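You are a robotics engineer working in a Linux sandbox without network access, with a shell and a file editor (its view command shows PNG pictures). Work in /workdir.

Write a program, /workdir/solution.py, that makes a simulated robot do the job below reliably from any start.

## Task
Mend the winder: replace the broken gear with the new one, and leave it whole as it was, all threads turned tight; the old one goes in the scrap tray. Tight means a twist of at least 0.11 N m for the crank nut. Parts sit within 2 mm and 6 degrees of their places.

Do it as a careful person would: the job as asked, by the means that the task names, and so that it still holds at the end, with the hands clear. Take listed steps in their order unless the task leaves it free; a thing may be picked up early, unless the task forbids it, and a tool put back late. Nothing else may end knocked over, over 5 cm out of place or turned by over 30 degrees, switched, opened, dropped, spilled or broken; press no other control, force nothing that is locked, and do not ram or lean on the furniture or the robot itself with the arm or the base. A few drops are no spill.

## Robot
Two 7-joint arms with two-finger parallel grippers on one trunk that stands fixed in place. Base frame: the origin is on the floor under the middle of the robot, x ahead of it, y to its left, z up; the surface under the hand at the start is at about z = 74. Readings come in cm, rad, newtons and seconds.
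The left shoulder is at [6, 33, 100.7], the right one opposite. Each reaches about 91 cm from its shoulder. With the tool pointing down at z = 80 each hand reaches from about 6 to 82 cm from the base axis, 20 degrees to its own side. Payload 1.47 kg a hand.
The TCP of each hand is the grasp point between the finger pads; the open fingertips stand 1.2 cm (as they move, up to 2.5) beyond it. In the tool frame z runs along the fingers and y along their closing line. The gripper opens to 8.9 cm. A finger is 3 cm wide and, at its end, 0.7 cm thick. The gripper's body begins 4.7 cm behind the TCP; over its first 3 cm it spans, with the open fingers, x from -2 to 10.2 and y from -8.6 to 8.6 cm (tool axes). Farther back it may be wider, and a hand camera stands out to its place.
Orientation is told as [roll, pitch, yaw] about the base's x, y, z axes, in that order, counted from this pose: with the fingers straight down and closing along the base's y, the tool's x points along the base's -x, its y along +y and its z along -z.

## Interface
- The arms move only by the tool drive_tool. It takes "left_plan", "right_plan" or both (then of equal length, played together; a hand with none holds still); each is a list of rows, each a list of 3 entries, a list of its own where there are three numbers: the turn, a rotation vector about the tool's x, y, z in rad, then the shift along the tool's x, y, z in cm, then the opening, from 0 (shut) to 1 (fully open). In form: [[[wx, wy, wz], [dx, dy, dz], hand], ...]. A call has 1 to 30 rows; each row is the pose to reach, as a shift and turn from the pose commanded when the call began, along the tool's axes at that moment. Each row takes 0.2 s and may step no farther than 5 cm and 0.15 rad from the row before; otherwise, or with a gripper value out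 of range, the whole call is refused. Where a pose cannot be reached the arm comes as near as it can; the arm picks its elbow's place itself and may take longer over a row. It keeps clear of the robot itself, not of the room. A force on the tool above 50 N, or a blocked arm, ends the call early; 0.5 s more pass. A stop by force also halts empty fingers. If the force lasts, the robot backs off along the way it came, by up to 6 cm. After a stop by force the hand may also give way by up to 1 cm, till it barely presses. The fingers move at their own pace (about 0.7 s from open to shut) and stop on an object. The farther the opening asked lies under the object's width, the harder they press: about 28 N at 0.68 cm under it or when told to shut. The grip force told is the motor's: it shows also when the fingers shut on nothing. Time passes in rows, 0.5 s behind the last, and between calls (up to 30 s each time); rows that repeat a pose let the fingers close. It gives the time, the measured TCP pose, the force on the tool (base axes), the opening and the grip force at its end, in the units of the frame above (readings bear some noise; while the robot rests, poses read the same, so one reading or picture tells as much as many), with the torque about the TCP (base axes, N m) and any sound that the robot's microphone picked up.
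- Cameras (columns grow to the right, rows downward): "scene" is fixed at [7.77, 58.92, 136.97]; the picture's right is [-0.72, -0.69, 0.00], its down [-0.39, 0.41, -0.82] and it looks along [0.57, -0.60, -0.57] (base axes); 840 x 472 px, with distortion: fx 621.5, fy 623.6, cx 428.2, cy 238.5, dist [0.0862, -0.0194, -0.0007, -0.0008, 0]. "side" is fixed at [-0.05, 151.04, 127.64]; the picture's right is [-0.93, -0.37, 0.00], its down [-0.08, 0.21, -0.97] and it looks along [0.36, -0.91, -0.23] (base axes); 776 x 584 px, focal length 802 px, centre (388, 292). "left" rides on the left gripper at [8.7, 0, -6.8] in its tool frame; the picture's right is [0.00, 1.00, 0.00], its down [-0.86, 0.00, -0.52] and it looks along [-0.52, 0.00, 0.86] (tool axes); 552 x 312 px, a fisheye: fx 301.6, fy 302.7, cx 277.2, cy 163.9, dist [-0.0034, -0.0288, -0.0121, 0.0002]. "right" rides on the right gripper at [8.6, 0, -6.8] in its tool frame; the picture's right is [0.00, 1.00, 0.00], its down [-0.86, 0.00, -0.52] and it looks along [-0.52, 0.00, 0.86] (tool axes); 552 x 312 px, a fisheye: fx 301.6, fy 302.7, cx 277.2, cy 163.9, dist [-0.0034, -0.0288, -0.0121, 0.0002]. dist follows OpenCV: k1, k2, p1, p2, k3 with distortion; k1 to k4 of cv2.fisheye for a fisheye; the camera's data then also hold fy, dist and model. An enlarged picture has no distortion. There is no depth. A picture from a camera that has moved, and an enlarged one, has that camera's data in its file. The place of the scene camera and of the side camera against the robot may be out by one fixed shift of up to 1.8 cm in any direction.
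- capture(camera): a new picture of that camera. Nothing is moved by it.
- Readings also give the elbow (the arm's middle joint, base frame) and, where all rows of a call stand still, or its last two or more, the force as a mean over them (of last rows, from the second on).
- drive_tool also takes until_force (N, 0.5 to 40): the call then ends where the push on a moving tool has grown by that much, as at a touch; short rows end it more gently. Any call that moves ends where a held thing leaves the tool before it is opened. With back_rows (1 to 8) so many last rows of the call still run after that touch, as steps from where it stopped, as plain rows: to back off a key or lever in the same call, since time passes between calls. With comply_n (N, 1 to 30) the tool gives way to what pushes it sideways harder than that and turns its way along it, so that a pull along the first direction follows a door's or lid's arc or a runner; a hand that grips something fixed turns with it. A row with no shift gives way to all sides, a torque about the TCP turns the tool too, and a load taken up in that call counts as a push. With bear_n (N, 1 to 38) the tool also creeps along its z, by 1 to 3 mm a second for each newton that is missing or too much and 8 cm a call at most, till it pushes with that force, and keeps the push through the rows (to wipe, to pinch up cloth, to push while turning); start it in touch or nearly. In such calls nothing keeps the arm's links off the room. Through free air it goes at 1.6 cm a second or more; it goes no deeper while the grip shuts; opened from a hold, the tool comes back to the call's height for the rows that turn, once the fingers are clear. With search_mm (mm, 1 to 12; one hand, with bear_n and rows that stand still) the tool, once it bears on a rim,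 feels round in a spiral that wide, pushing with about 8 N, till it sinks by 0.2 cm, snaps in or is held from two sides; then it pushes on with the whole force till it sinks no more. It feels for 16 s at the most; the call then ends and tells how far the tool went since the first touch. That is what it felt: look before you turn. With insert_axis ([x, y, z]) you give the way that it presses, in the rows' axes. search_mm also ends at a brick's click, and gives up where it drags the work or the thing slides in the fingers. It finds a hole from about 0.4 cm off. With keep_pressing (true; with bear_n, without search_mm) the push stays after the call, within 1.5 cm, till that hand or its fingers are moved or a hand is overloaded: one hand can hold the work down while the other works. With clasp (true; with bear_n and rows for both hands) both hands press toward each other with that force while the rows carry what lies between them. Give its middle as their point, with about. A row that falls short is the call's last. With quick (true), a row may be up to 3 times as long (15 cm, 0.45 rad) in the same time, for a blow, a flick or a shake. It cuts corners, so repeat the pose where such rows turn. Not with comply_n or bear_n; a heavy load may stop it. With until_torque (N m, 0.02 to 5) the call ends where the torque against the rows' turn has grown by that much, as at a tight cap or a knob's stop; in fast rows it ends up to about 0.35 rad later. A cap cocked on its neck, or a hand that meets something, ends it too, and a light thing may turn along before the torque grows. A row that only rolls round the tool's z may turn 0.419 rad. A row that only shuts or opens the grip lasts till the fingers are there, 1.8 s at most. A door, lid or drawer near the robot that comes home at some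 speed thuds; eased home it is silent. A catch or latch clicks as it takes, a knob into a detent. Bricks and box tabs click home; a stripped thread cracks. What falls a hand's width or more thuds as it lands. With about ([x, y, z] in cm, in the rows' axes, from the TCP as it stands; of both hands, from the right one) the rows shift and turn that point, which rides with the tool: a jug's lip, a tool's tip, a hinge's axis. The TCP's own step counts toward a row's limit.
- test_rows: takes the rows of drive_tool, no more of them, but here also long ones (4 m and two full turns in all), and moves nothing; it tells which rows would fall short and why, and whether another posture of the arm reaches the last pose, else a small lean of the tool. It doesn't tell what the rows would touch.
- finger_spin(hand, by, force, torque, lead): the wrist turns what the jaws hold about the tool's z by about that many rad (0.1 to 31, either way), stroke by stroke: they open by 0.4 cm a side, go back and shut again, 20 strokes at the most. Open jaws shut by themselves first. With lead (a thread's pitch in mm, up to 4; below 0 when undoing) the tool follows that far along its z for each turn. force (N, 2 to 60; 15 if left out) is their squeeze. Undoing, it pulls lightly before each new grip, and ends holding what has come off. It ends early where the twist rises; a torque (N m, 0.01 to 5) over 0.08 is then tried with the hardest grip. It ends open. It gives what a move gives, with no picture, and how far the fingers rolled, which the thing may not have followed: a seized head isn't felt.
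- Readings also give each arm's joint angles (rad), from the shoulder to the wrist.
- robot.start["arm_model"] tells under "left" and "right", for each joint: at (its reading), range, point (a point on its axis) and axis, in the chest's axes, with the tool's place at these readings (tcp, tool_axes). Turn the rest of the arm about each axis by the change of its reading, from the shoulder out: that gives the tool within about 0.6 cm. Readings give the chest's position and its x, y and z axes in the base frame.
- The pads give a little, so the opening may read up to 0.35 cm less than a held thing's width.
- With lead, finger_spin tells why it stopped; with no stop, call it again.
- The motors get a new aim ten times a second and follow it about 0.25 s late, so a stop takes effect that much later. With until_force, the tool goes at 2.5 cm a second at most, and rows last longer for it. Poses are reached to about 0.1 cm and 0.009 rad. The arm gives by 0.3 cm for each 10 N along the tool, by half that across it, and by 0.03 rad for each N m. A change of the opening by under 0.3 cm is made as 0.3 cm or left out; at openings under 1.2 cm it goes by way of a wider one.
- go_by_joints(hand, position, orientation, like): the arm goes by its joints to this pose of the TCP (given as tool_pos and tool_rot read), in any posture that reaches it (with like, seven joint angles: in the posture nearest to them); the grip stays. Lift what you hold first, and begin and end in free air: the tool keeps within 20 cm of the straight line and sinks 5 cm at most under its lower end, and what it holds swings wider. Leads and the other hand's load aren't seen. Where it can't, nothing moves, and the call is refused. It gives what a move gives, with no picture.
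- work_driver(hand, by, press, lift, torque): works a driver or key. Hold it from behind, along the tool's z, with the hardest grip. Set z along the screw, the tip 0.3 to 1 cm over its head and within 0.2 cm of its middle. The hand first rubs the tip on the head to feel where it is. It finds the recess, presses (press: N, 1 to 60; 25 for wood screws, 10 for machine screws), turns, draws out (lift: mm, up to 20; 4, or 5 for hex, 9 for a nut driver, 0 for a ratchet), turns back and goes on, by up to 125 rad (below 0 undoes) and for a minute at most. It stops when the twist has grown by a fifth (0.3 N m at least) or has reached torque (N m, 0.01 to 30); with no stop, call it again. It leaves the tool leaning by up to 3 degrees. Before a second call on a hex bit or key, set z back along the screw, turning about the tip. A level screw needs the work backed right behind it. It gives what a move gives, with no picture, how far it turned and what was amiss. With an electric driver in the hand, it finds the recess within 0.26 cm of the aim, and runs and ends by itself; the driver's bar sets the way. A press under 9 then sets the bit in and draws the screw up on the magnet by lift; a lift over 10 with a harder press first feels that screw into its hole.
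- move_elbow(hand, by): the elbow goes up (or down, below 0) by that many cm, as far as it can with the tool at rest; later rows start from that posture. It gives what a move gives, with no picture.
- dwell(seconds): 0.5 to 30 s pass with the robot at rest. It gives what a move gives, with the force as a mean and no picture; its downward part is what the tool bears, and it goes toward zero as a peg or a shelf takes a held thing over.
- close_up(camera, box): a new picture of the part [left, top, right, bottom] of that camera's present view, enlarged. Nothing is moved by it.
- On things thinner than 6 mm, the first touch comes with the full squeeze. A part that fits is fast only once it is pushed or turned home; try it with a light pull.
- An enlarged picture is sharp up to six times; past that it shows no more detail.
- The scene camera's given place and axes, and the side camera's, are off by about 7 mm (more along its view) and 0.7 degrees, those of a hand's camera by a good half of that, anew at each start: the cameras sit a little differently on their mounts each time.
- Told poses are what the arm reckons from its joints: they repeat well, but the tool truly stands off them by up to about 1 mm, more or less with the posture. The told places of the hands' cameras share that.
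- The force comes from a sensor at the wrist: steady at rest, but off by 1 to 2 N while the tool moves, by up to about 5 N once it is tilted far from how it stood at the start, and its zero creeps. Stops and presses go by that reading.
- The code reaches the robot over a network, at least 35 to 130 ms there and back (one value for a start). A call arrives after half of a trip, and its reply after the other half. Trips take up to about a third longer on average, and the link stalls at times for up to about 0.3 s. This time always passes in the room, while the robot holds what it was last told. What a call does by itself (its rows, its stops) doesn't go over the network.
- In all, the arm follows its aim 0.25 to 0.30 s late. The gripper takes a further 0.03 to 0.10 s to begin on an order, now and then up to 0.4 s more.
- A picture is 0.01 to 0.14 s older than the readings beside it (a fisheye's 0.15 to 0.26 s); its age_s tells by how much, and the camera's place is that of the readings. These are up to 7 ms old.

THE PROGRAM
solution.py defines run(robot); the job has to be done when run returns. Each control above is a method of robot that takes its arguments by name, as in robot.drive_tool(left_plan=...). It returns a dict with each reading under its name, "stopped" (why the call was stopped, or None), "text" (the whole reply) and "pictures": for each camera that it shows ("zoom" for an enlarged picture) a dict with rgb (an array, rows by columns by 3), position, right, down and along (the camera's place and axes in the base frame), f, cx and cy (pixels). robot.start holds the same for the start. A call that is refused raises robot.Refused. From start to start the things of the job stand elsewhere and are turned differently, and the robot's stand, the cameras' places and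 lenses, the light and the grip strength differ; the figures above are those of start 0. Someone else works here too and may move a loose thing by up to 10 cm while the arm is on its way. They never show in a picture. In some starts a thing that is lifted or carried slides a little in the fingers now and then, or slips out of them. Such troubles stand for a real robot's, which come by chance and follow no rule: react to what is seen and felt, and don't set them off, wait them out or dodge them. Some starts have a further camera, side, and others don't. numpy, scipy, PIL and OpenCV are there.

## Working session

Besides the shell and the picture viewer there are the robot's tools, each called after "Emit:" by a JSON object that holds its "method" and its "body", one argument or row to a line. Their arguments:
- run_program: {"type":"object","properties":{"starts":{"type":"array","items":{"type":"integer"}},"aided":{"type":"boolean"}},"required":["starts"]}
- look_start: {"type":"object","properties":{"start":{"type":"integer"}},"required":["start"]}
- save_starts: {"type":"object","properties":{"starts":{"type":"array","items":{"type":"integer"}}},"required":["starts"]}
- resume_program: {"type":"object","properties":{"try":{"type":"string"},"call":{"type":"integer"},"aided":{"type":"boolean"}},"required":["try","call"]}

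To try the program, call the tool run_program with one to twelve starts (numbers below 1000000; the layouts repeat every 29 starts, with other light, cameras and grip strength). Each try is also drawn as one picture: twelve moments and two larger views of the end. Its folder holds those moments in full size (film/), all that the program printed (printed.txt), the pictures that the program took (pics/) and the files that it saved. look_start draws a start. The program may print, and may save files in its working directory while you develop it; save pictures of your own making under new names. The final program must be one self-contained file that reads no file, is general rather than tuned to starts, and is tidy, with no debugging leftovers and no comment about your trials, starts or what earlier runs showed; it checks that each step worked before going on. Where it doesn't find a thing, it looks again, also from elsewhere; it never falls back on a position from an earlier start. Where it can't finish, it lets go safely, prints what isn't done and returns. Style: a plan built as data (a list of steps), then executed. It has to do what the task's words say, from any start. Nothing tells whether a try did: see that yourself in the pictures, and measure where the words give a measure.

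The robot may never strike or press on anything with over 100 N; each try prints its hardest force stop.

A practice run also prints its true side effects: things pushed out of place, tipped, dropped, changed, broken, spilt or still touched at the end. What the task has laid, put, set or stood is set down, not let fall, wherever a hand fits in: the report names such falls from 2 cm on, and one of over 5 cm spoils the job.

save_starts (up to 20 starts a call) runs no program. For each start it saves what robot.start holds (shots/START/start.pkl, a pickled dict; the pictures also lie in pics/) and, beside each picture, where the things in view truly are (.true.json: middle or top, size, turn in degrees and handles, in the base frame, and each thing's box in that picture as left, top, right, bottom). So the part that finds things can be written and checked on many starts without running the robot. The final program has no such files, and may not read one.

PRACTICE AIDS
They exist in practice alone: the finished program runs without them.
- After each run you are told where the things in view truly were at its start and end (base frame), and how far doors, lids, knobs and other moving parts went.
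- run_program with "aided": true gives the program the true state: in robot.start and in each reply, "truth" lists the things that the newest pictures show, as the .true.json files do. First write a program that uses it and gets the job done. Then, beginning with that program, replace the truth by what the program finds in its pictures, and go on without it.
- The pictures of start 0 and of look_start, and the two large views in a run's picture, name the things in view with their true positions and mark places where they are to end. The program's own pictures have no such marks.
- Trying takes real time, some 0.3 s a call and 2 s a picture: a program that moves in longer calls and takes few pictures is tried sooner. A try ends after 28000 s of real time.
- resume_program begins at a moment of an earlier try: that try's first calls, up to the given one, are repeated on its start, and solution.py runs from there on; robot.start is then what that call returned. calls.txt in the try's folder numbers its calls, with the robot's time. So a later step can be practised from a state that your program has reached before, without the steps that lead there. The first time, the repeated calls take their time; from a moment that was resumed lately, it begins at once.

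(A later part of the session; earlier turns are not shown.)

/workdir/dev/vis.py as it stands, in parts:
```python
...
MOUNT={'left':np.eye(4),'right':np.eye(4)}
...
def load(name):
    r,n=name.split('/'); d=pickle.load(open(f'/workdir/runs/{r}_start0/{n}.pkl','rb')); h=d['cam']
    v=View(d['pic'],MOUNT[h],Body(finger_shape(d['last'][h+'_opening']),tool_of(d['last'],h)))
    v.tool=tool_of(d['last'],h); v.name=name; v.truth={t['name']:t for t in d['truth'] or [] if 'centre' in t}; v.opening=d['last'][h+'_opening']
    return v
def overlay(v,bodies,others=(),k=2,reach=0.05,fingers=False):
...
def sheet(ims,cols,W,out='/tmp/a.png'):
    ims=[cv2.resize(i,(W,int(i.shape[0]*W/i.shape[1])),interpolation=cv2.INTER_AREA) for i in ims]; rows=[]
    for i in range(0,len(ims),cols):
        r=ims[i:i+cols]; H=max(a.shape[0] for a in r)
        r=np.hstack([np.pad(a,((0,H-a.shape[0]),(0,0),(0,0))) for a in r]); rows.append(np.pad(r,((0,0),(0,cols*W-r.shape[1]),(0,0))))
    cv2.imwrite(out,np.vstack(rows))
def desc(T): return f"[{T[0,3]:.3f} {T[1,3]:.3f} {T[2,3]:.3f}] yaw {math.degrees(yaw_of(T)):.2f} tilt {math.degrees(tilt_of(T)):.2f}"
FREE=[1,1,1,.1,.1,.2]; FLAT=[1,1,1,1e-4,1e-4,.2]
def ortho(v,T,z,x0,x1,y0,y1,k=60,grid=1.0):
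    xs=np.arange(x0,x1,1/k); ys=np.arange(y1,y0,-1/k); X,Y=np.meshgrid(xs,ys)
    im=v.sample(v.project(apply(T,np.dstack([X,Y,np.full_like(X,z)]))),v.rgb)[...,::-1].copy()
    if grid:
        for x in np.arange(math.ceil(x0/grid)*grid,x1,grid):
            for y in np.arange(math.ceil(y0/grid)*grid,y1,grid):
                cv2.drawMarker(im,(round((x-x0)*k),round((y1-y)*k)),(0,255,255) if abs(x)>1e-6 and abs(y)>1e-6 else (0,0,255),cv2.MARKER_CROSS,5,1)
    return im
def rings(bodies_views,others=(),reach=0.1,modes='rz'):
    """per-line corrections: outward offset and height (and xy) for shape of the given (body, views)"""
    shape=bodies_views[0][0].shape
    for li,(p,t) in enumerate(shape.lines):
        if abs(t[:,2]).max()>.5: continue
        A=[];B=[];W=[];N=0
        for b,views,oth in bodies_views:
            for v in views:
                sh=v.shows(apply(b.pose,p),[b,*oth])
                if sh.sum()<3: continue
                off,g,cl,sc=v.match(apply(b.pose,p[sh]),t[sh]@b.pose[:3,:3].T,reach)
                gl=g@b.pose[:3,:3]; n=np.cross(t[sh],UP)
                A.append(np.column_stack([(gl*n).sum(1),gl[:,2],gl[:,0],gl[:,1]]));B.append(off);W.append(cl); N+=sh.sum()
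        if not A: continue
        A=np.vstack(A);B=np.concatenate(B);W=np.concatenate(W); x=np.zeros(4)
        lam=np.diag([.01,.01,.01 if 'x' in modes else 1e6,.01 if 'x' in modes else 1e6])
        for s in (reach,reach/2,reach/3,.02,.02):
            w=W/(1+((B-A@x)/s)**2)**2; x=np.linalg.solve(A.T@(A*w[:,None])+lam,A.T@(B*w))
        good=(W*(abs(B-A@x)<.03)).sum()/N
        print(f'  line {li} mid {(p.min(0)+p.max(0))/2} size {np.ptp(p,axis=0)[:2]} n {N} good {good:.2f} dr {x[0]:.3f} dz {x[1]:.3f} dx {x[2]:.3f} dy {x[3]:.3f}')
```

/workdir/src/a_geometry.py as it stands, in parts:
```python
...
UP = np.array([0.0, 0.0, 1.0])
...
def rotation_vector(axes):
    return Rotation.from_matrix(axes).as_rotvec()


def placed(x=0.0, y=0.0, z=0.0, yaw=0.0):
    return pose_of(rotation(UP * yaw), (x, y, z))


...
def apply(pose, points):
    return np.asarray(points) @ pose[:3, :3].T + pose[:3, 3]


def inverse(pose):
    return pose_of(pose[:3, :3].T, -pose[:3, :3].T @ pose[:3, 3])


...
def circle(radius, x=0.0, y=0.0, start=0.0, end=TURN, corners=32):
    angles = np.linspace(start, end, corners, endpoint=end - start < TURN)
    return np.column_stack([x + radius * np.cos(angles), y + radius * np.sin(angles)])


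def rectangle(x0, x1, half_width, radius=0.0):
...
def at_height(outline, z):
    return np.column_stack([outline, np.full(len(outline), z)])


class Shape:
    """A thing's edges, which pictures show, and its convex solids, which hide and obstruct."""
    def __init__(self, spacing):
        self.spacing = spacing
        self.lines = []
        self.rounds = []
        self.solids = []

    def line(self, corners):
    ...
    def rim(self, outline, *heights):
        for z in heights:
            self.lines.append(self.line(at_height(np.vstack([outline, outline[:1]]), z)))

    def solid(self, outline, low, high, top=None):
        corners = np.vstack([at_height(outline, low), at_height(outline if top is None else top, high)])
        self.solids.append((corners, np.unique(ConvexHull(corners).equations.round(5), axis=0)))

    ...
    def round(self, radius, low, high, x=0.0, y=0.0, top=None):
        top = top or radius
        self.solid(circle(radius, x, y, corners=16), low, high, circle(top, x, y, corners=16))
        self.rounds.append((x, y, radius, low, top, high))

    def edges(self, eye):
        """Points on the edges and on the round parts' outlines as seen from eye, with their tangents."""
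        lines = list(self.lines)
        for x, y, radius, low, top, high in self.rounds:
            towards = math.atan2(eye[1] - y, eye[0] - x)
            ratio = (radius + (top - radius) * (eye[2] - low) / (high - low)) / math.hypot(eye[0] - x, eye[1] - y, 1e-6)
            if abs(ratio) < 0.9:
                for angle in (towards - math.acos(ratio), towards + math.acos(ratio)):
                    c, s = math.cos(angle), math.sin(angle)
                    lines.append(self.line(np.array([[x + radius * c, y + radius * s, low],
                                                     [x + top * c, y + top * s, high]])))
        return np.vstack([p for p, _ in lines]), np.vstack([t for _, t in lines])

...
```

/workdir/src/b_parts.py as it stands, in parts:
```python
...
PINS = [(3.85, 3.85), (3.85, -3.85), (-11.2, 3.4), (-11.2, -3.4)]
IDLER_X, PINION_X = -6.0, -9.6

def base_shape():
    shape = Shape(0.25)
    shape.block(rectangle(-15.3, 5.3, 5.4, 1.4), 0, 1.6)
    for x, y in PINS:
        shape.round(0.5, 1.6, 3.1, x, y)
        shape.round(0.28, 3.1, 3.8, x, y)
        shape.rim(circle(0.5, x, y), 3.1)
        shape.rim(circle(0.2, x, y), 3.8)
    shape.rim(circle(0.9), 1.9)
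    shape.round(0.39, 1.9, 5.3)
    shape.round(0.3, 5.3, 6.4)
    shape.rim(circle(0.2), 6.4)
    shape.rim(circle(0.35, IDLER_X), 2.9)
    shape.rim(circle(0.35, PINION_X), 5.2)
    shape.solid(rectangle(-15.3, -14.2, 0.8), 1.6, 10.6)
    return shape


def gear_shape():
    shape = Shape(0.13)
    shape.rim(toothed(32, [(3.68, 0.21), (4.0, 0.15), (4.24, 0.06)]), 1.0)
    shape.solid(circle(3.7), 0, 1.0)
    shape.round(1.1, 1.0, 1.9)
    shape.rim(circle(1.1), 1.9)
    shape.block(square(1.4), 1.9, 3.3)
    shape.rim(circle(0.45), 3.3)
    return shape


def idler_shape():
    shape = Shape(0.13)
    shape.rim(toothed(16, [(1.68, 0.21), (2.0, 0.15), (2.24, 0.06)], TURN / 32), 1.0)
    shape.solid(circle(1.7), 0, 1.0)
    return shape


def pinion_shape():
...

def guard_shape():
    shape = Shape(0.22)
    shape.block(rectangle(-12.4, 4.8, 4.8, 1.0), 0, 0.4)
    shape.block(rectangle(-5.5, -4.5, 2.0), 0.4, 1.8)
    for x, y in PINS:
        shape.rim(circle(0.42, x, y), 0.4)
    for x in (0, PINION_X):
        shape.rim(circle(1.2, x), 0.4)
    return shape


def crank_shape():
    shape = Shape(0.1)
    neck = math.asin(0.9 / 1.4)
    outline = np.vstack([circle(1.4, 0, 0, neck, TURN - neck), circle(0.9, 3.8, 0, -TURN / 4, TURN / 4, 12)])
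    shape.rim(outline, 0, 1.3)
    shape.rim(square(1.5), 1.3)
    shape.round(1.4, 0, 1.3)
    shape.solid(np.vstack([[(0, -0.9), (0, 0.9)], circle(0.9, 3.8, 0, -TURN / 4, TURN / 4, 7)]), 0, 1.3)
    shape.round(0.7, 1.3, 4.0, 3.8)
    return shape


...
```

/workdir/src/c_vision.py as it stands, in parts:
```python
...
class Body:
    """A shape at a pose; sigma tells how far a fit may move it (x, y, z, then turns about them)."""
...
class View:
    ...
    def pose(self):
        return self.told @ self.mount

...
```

View /tmp/a.png

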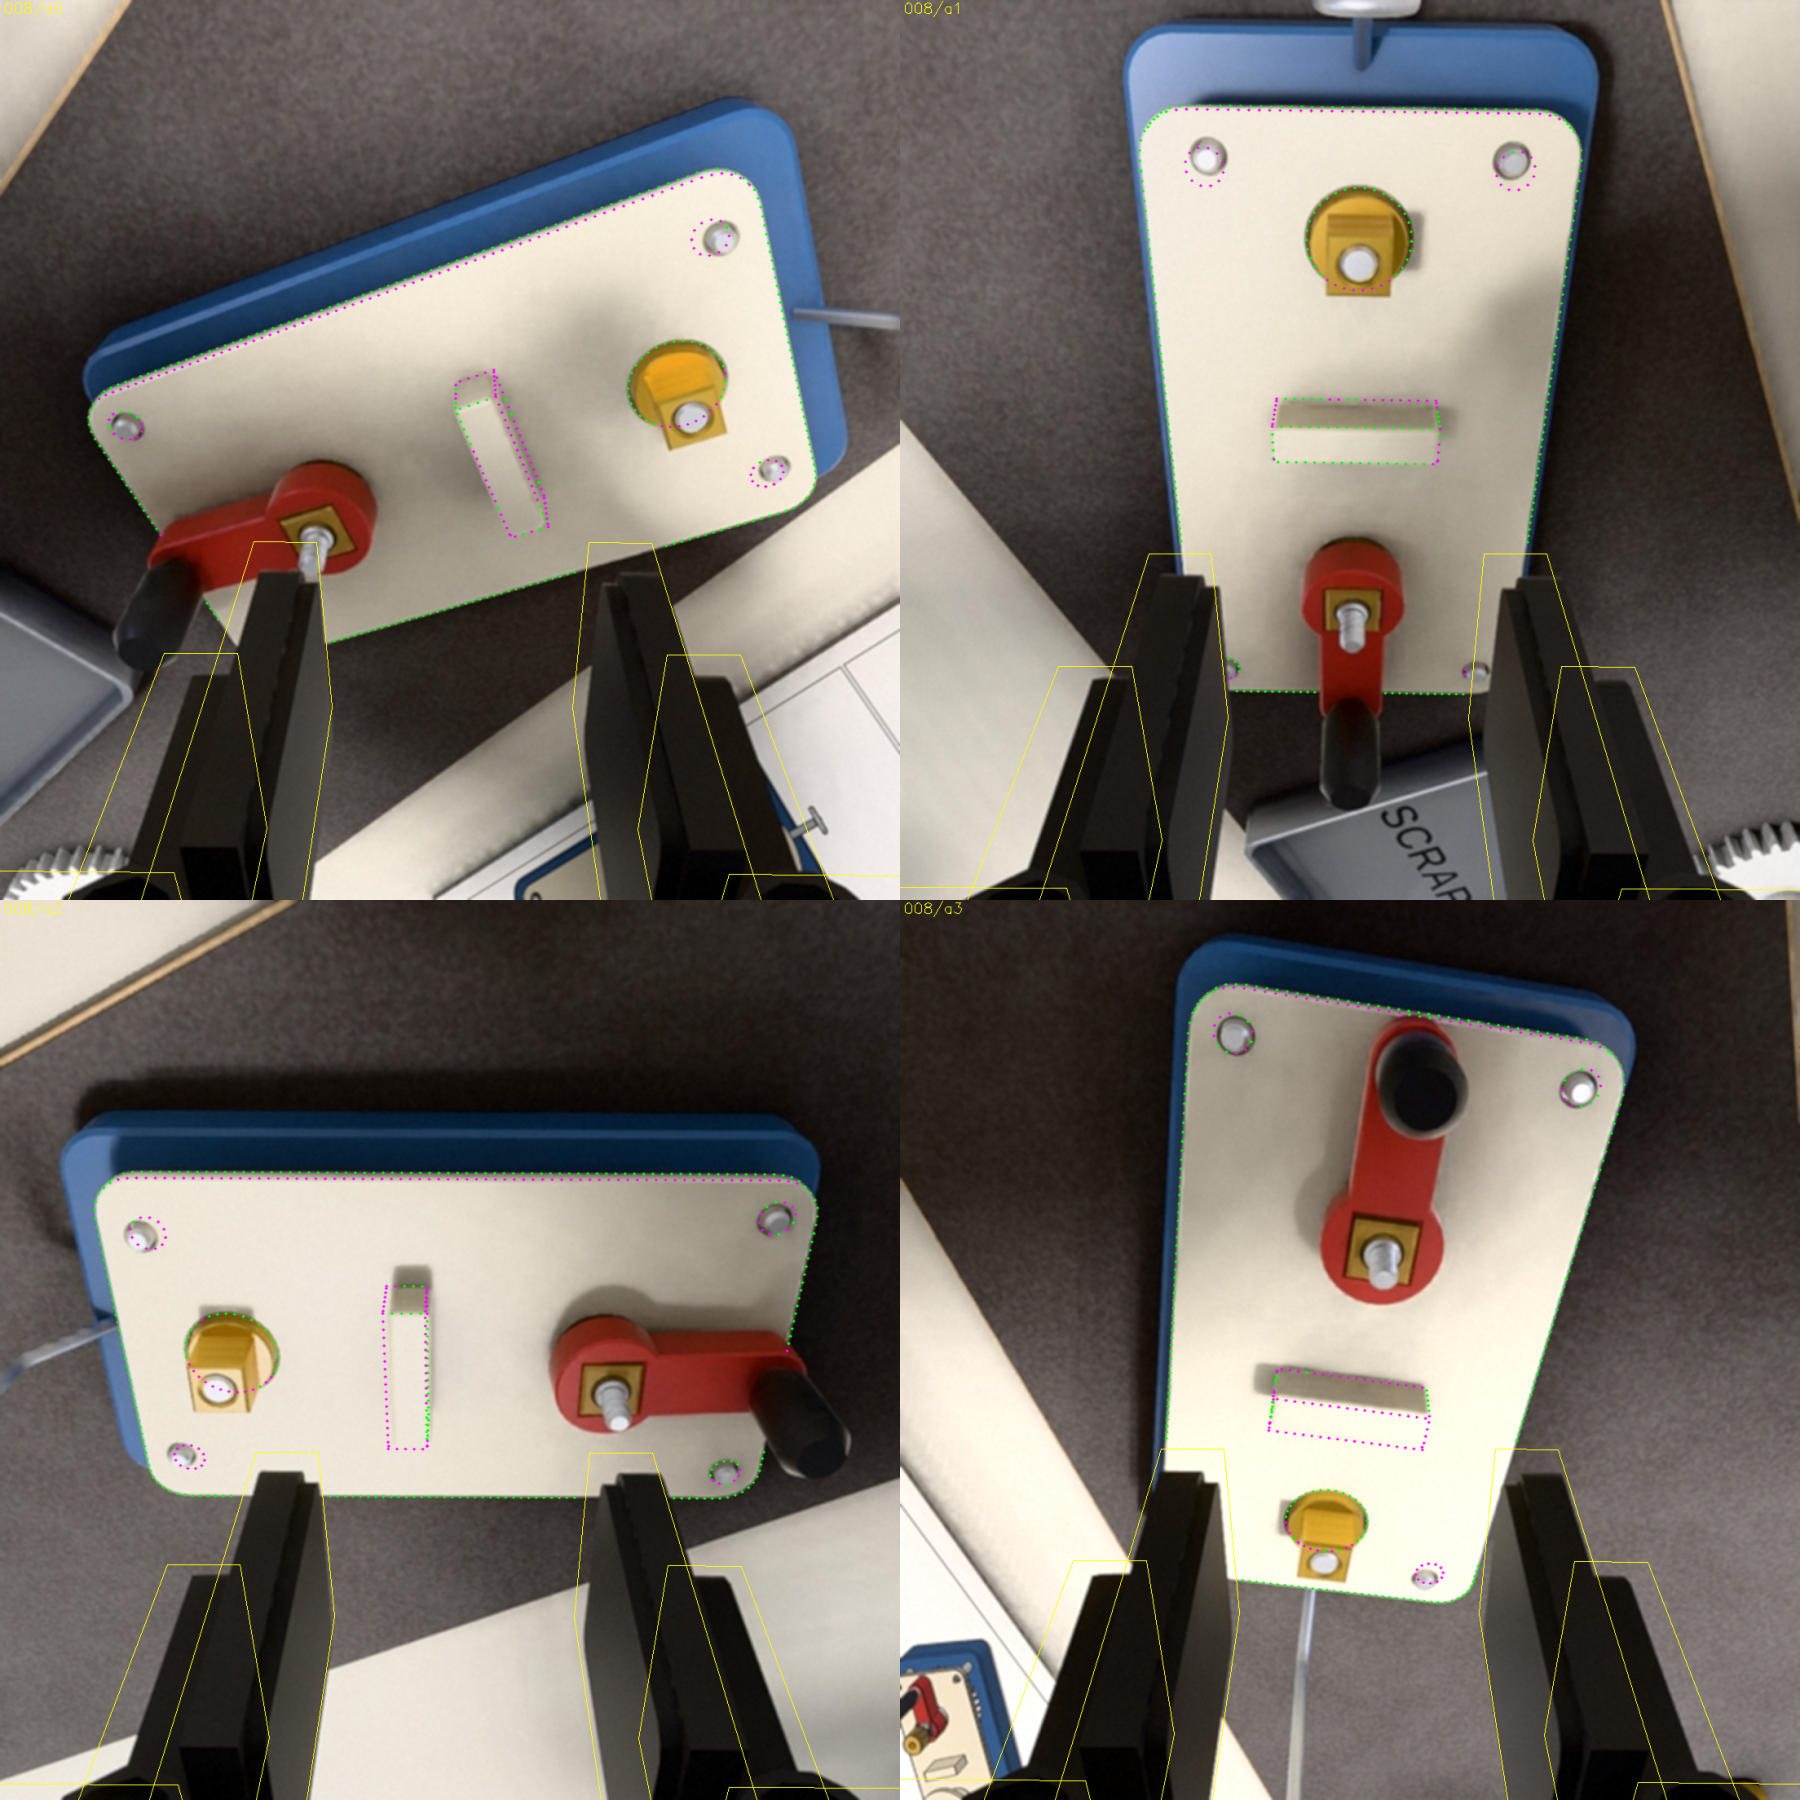

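```bash
cd /workdir && sed -i 's/^PINS = .*/PINS = [(3.8, 3.8), (3.8, -3.8), (-11.4, 3.3), (-11.4, -3.3)]/; s/shape.block(rectangle(-12.4, 4.8, 4.8, 1.0), 0, 0.4)/shape.block(rectangle(-12.4, 4.8, 4.8, 1.0), 0, 0.3)/; s/rectangle(-5.5, -4.5, 2.0), 0.4, 1.8/rectangle(-5.3, -4.3, 2.0), 0.3, 1.8/; s/circle(0.42, x, y), 0.4/circle(0.42, x, y), 0.3/; s/circle(1.2, x), 0.4/circle(1.2, x), 0.3/' src/b_parts.py && cat > dev/m1.py <<'E'
exec(open('/workdir/dev/vis.py').read())
MOUNT['left'][:]=np.eye(4)
V=[load('008/'+n) for n in ('a0','a1','a2','a3','d0')]
W=placed(57.88,14.18,74.8,math.radians(-119.4))
g=Body(guard_shape(),W@placed(z=3.1),[1,1,1e-4,1e-4,1e-4,.2]); cr=Body(crank_shape(),W@placed(z=3.8))
fit([g],V,[cr],reaches=(.8,.6,.4,.25,.15,.08,.05),mount=MOUNT['left'])
print(desc(g.pose),g.score,MOUNT['left'][:3,3],rotation_vector(MOUNT['left'][:3,:3]))
rings([(g,V,[cr])],reach=.15,modes='x')
pickle.dump(MOUNT,open('/workdir/dev/mount0.pkl','wb'))
for v in V:
    b=Body(g.shape,g.pose,FREE); fit([b],[v],[cr]); print(v.name,desc(b.pose),b.score)
M=[load('009/'+n) for n in ('m0','m1','m2','m3')]
W=g.pose@placed(z=-3.1)
sheet([ortho(M[2],W,1.6,-16,6,-6,6,k=80),ortho(M[1],W,1.6,-16,6,-6,6,k=80)],1,1760)
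E
python dev/m1.py
```

```text
[57.964 14.189 77.900] yaw -120.07 tilt 0.00 0.677777882253601 [ 0.016 -0.093  0.451] [ 0.001 -0.005 -0.001]
  line 0 mid [-3.8  0.   0. ] size [17.2  9.6] n 322 good 0.97 dr -0.005 dz -0.017 dx -0.002 dy 0.001
  line 1 mid [-3.8  0.   0.3] size [17.2  9.6] n 975 good 0.65 dr 0.037 dz -0.083 dx 0.006 dy -0.003
  line 2 mid [-4.8  0.   0.3] size [1. 4.] n 111 good 0.61 dr 0.053 dz 0.132 dx -0.043 dy -0.058
  line 3 mid [-4.8  0.   1.8] size [1. 4.] n 225 good 0.26 dr -0.026 dz -0.069 dx -0.013 dy -0.004
  line 8 mid [3.8 3.8 0.3] size [0.808 0.808] n 42 good 0.82 dr 0.005 dz 0.035 dx -0.012 dy -0.014
  line 9 mid [ 3.8 -3.8  0.3] size [0.808 0.808] n 56 good 0.76 dr 0.003 dz 0.061 dx -0.016 dy 0.007
  line 10 mid [-11.4   3.3   0.3] size [0.808 0.808] n 48 good 0.81 dr -0.009 dz 0.053 dx 0.010 dy -0.013
  line 11 mid [-11.4  -3.3   0.3] size [0.808 0.808] n 60 good 0.78 dr -0.008 dz 0.054 dx 0.006 dy 0.005
  line 12 mid [0.  0.  0.3] size [2.378 2.4  ] n 46 good 0.74 dr 0.020 dz 0.033 dx -0.029 dy 0.004
  line 13 mid [-9.6  0.   0.3] size [2.378 2.4  ] n 170 good 0.67 dr 0.031 dz 0.062 dx 0.012 dy 0.001
008/a0 [57.973 14.226 77.946] yaw -120.40 tilt 0.78 0.6453537385614078
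008/a1 [57.955 14.202 77.887] yaw -120.09 tilt 0.25 0.7120183828060027
008/a2 [57.953 14.178 77.857] yaw -120.16 tilt 0.26 0.6719954129518654
008/a3 [57.966 14.189 77.925] yaw -120.12 tilt 0.15 0.7311765897262515
008/d0 [57.926 14.183 77.866] yaw -120.21 tilt 0.33 0.6831419447588801
```

View /tmp/a.png

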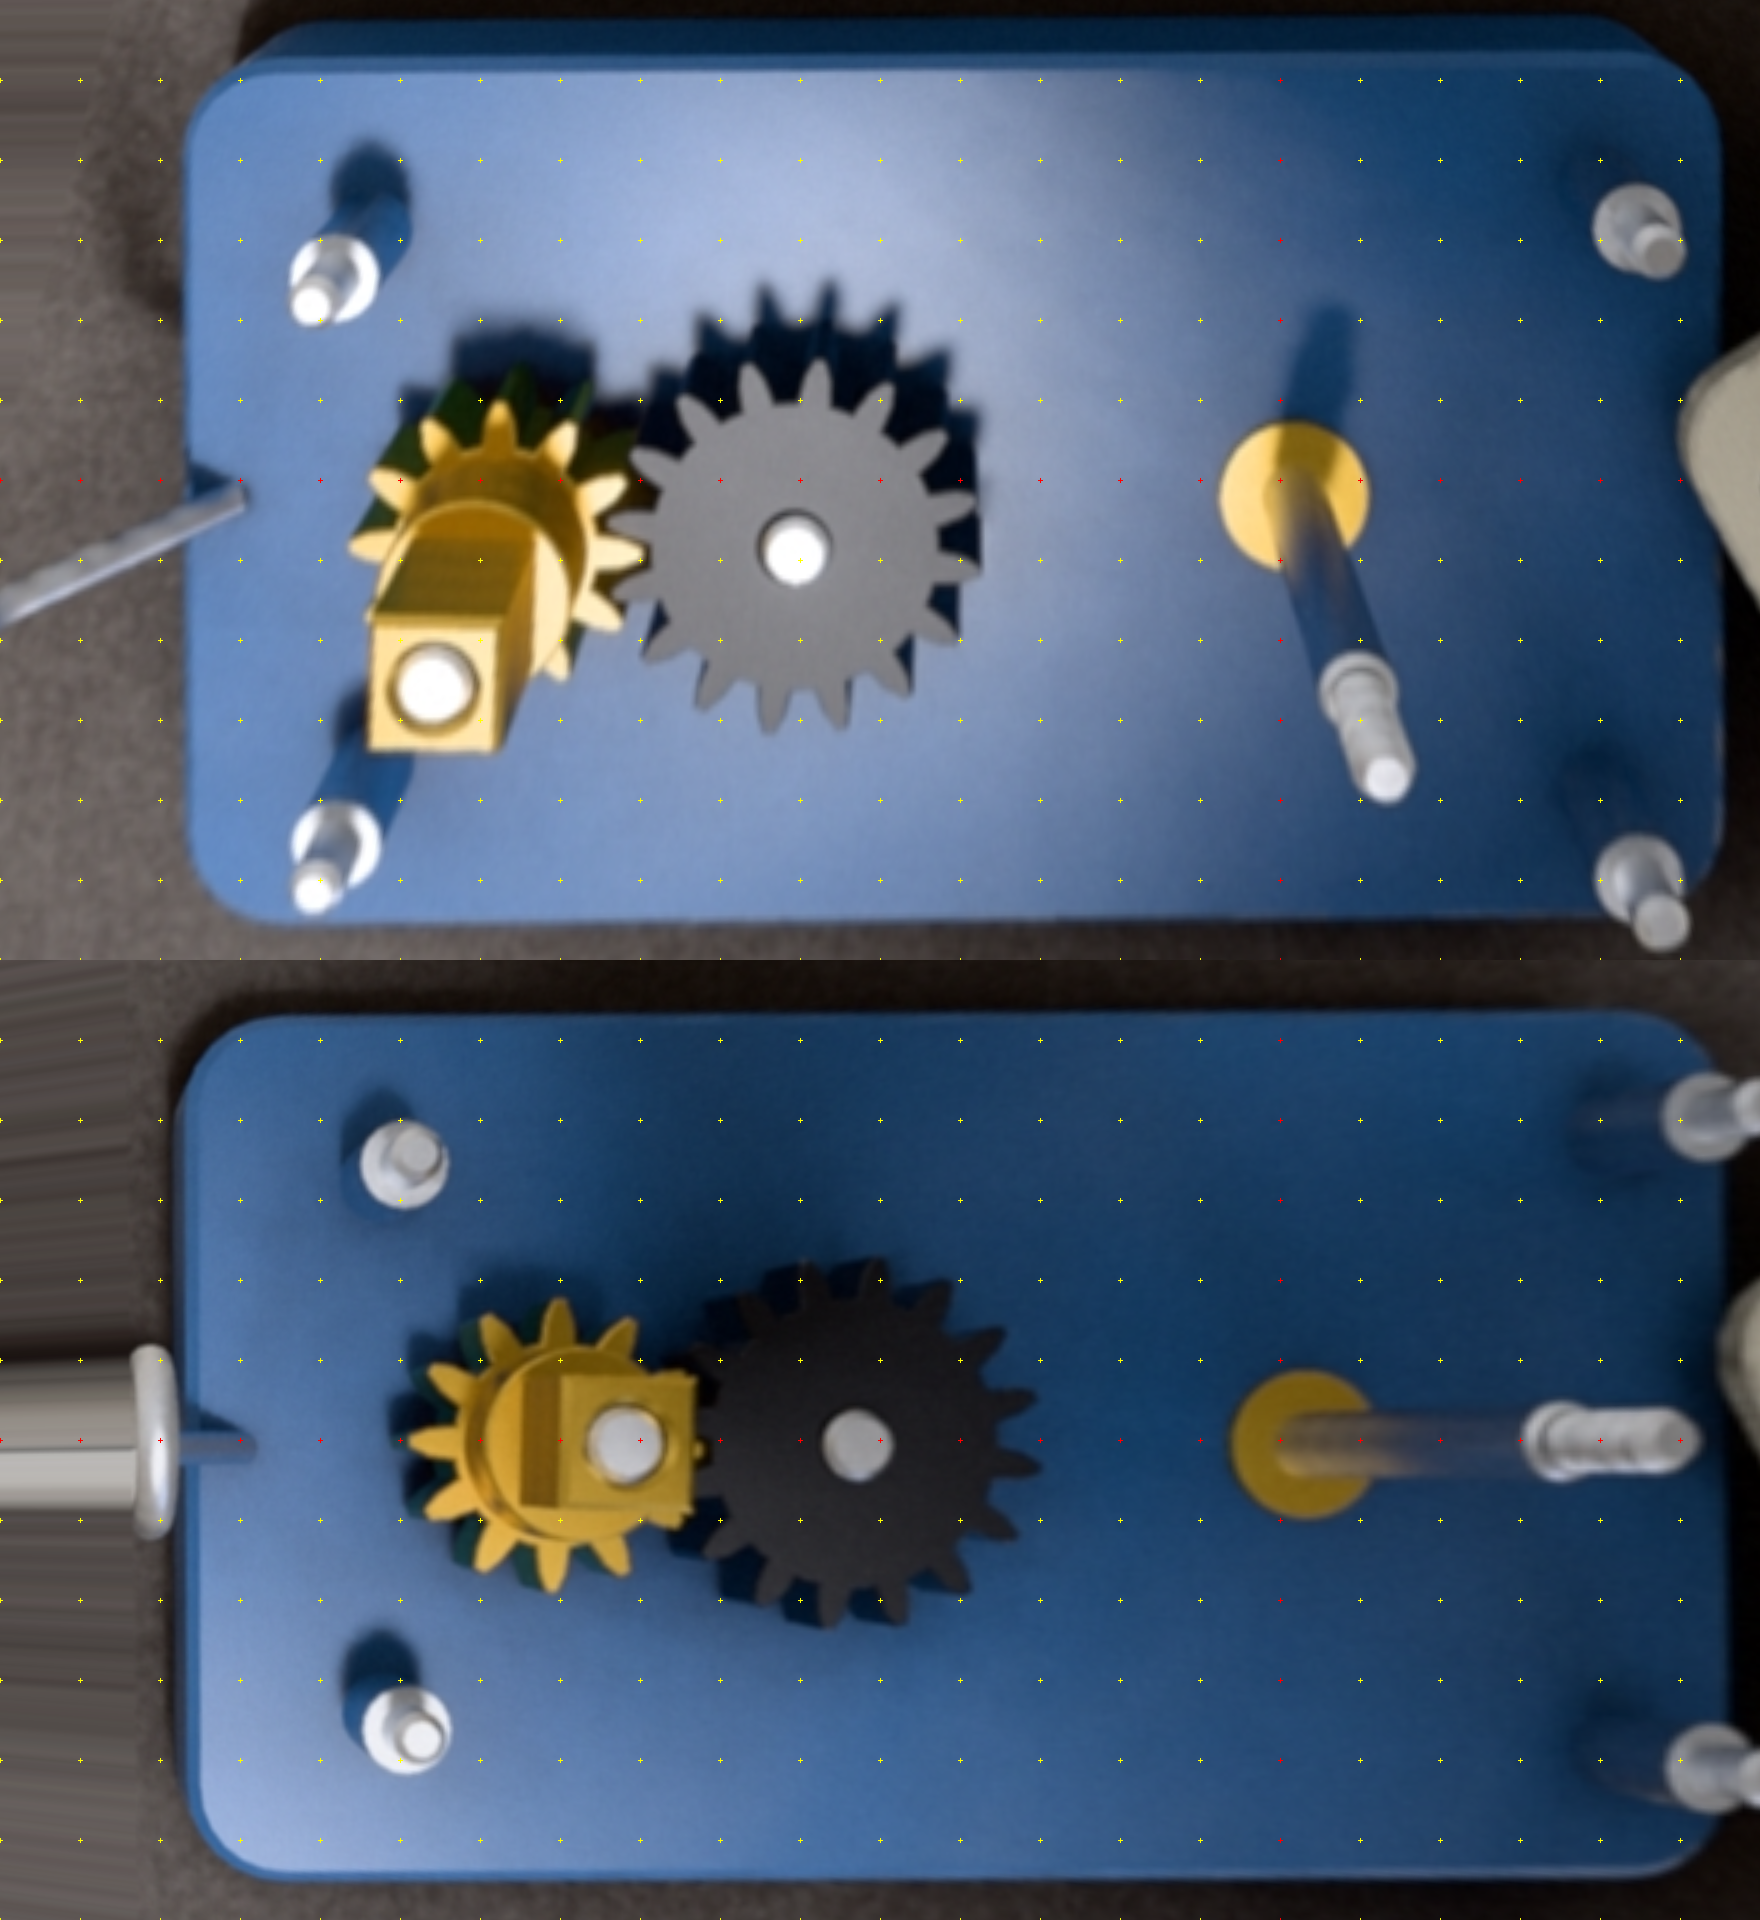

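```bash
cd /workdir && python - <<'E'
import re
s=open('src/a_geometry.py').read()
s=s.replace("""        self.lines = []
        self.rounds = []""","""        self.lines = []
        self.skylines = []
        self.rounds = []""")
s=s.replace("""    def solid(self, outline, low, high, top=None):""","""    def skyline(self, outline, z):
        \"\"\"An upper edge that shows only on the far side, against what lies behind it.\"\"\"
        self.skylines.append(self.line(at_height(np.vstack([outline, outline[:1]]), z)))

    def solid(self, outline, low, high, top=None):""")
s=s.replace("""        lines = list(self.lines)
""","""        lines = list(self.lines)
        for points, tangents in self.skylines:
            far = np.sum(np.cross(tangents, UP) * (eye - points), axis=1) < 0
            lines.append((points[far], tangents[far]))
""")
open('src/a_geometry.py','w').write(s)
s=open('src/b_parts.py').read()
a=s.index('def base_shape'); b=s.index('def gear_shape')
s=s[:a]+'''def base_shape():
    shape = Shape(0.2)
    shape.solid(rectangle(-13.6, 5.4, 5.4, 1.2), 0, 1.65)
    shape.rim(rectangle(-13.6, 5.4, 5.4, 1.2), 1.65)
    for x, y in PINS:
        shape.round(0.5, 1.8, 3.1, x, y)
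        shape.solid(circle(0.3, x, y, corners=8), 3.1, 3.8)
        shape.rim(circle(0.5, x, y), 3.1)
        shape.rim(circle(0.2, x, y), 3.8)
    shape.rim(circle(0.9), 1.9)
    shape.solid(circle(0.39, corners=12), 1.9, 5.3)
    shape.rim(circle(0.39), 5.3)
    shape.round(0.3, 5.3, 6.3)
    shape.rim(circle(0.2), 6.4)
    shape.rim(circle(0.35, IDLER_X), 2.9)
    shape.rim(circle(0.35, PINION_X), 5.2)
    shape.solid(rectangle(-15.0, -14.5, 0.2), 3.0, 9.0)
    shape.solid(rectangle(-15.0, -14.5, 0.8), 9.0, 10.6)
    return shape


'''+s[b:]
a=s.index('def guard_shape'); b=s.index('def crank_shape')
s=s[:a]+'''def guard_shape():
    shape = Shape(0.2)
    outline = rectangle(-12.4, 4.8, 4.8, 1.0)
    shape.solid(outline, 0, 0.3)
    shape.rim(outline, 0)
    shape.skyline(outline, 0.3)
    shape.solid(rectangle(-5.3, -4.3, 2.0), 0.3, 1.8)
    shape.rim(rectangle(-5.3, -4.3, 2.0), 1.75)
    for x, y in PINS:
        shape.rim(circle(0.42, x, y), 0.3)
    for x in (0, PINION_X):
        shape.rim(circle(1.22, x), 0.3)
    return shape


'''+s[b:]
open('src/b_parts.py','w').write(s)
s=open('dev/vis.py').read()
s=s.replace("enumerate(shape.lines)","enumerate(shape.lines+shape.skylines)")
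s=s.replace("""                if sh.sum()<3: continue
                off""","""                if li>=len(shape.lines): sh&=np.sum(np.cross(t,UP)*(apply(inverse(b.pose),v.pose[:3,3])-p),axis=1)<0
                if sh.sum()<3: continue
                off""")
open('dev/vis.py','w').write(s)
E
cat > dev/m2.py <<'E'
exec(open('/workdir/dev/vis.py').read())
M=[load('009/'+n) for n in ('m0','m1','m2','m3')]
W=placed(57.96,14.19,74.8,math.radians(-119.8))
b=Body(base_shape(),W,[1,1,1e-4,1e-4,1e-4,.2]); idl=Body(idler_shape(),W@placed(IDLER_X,0,1.9),FLAT); pin=Body(pinion_shape(),W@placed(PINION_X,0,1.9),FLAT)
fit([b,idl,pin],M,mount=MOUNT['left'],reaches=(.25,.15,.1,.08,.05))
print(desc(b.pose),b.score,MOUNT['left'][:3,3],rotation_vector(MOUNT['left'][:3,:3]))
for x in (idl,pin): print(desc(inverse(b.pose)@x.pose),x.score)
rings([(b,M,[idl,pin])],reach=.15,modes='x')
print('idler');rings([(idl,M,[b,pin])],reach=.1,modes='x')
print('pin');rings([(pin,M,[b,idl])],reach=.1,modes='x')
sheet([overlay(v,[b,idl,pin],k=3)[150:1400] for v in M[:4]],2,1000)
E
python dev/m2.py
```

```text
[57.872 14.120 74.800] yaw -119.86 tilt 0.00 0.7277175210091343 [-0.05  -0.041  0.46 ] [ 0.003 -0.003  0.   ]
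[-6.064 0.019 1.863] yaw 3.16 tilt 0.00 0.6845721762271676
[-9.571 0.006 1.842] yaw -1.84 tilt 0.00 0.665773870173883
  line 0 mid [-4.1   0.    1.65] size [19.  10.8] n 1104 good 0.76 dr 0.003 dz 0.007 dx -0.008 dy 0.001
  line 1 mid [3.8 3.8 3.1] size [0.981 0.981] n 55 good 0.87 dr 0.015 dz -0.048 dx -0.016 dy -0.011
  line 2 mid [3.8 3.8 3.8] size [0.345 0.4  ] n 24 good 0.51 dr 0.009 dz -0.043 dx 0.017 dy -0.035
  line 3 mid [ 3.8 -3.8  3.1] size [0.981 0.981] n 54 good 0.82 dr 0.013 dz -0.054 dx -0.016 dy 0.013
  line 4 mid [ 3.8 -3.8  3.8] size [0.345 0.4  ] n 24 good 0.48 dr 0.003 dz -0.009 dx -0.013 dy 0.017
  line 5 mid [-11.4   3.3   3.1] size [0.981 0.981] n 55 good 0.85 dr 0.010 dz -0.046 dx 0.020 dy -0.019
  line 6 mid [-11.4   3.3   3.8] size [0.345 0.4  ] n 24 good 0.55 dr 0.010 dz -0.047 dx 0.016 dy 0.001
  line 7 mid [-11.4  -3.3   3.1] size [0.981 0.981] n 56 good 0.86 dr 0.011 dz -0.048 dx 0.024 dy -0.001
  line 8 mid [-11.4  -3.3   3.8] size [0.345 0.4  ] n 24 good 0.62 dr -0.003 dz -0.048 dx 0.021 dy 0.006
  line 9 mid [0.  0.  1.9] size [1.78 1.78] n 96 good 0.94 dr 0.018 dz -0.011 dx -0.008 dy -0.002
  line 10 mid [-0.  -0.   5.3] size [0.75 0.75] n 35 good 0.87 dr 0.019 dz -0.003 dx -0.010 dy -0.002
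  line 11 mid [0.  0.  6.4] size [0.345 0.4  ] n 24 good 0.55 dr 0.014 dz 0.103 dx -0.009 dy -0.010
  line 12 mid [-6.008 -0.     2.9  ] size [0.684 0.69 ] n 44 good 0.74 dr 0.043 dz -0.000 dx -0.051 dy -0.003
  line 13 mid [-9.608 -0.     5.2  ] size [0.684 0.69 ] n 44 good 0.76 dr 0.015 dz -0.060 dx 0.016 dy 0.000
idler
  line 0 mid [-0. -0.  1.] size [4.416 4.416] n 741 good 0.61 dr 0.003 dz -0.002 dx -0.001 dy -0.001
pin
  line 0 mid [0. 0. 1.] size [3.48 3.48] n 538 good 0.71 dr 0.017 dz 0.024 dx 0.000 dy 0.000
  line 1 mid [-0.002  0.     1.9  ] size [2.195 2.195] n 203 good 0.58 dr -0.010 dz -0.016 dx 0.010 dy 0.020
  line 2 mid [0.  0.  1.9] size [1.4 1.4] n 106 good 0.71 dr -0.007 dz 0.051 dx 0.002 dy -0.004
  line 3 mid [0.  0.  3.3] size [1.4 1.4] n 224 good 0.64 dr -0.000 dz -0.031 dx -0.005 dy 0.001
  line 8 mid [0.  0.  3.3] size [0.89 0.89] n 112 good 0.47 dr -0.021 dz -0.033 dx 0.032 dy 0.023
```

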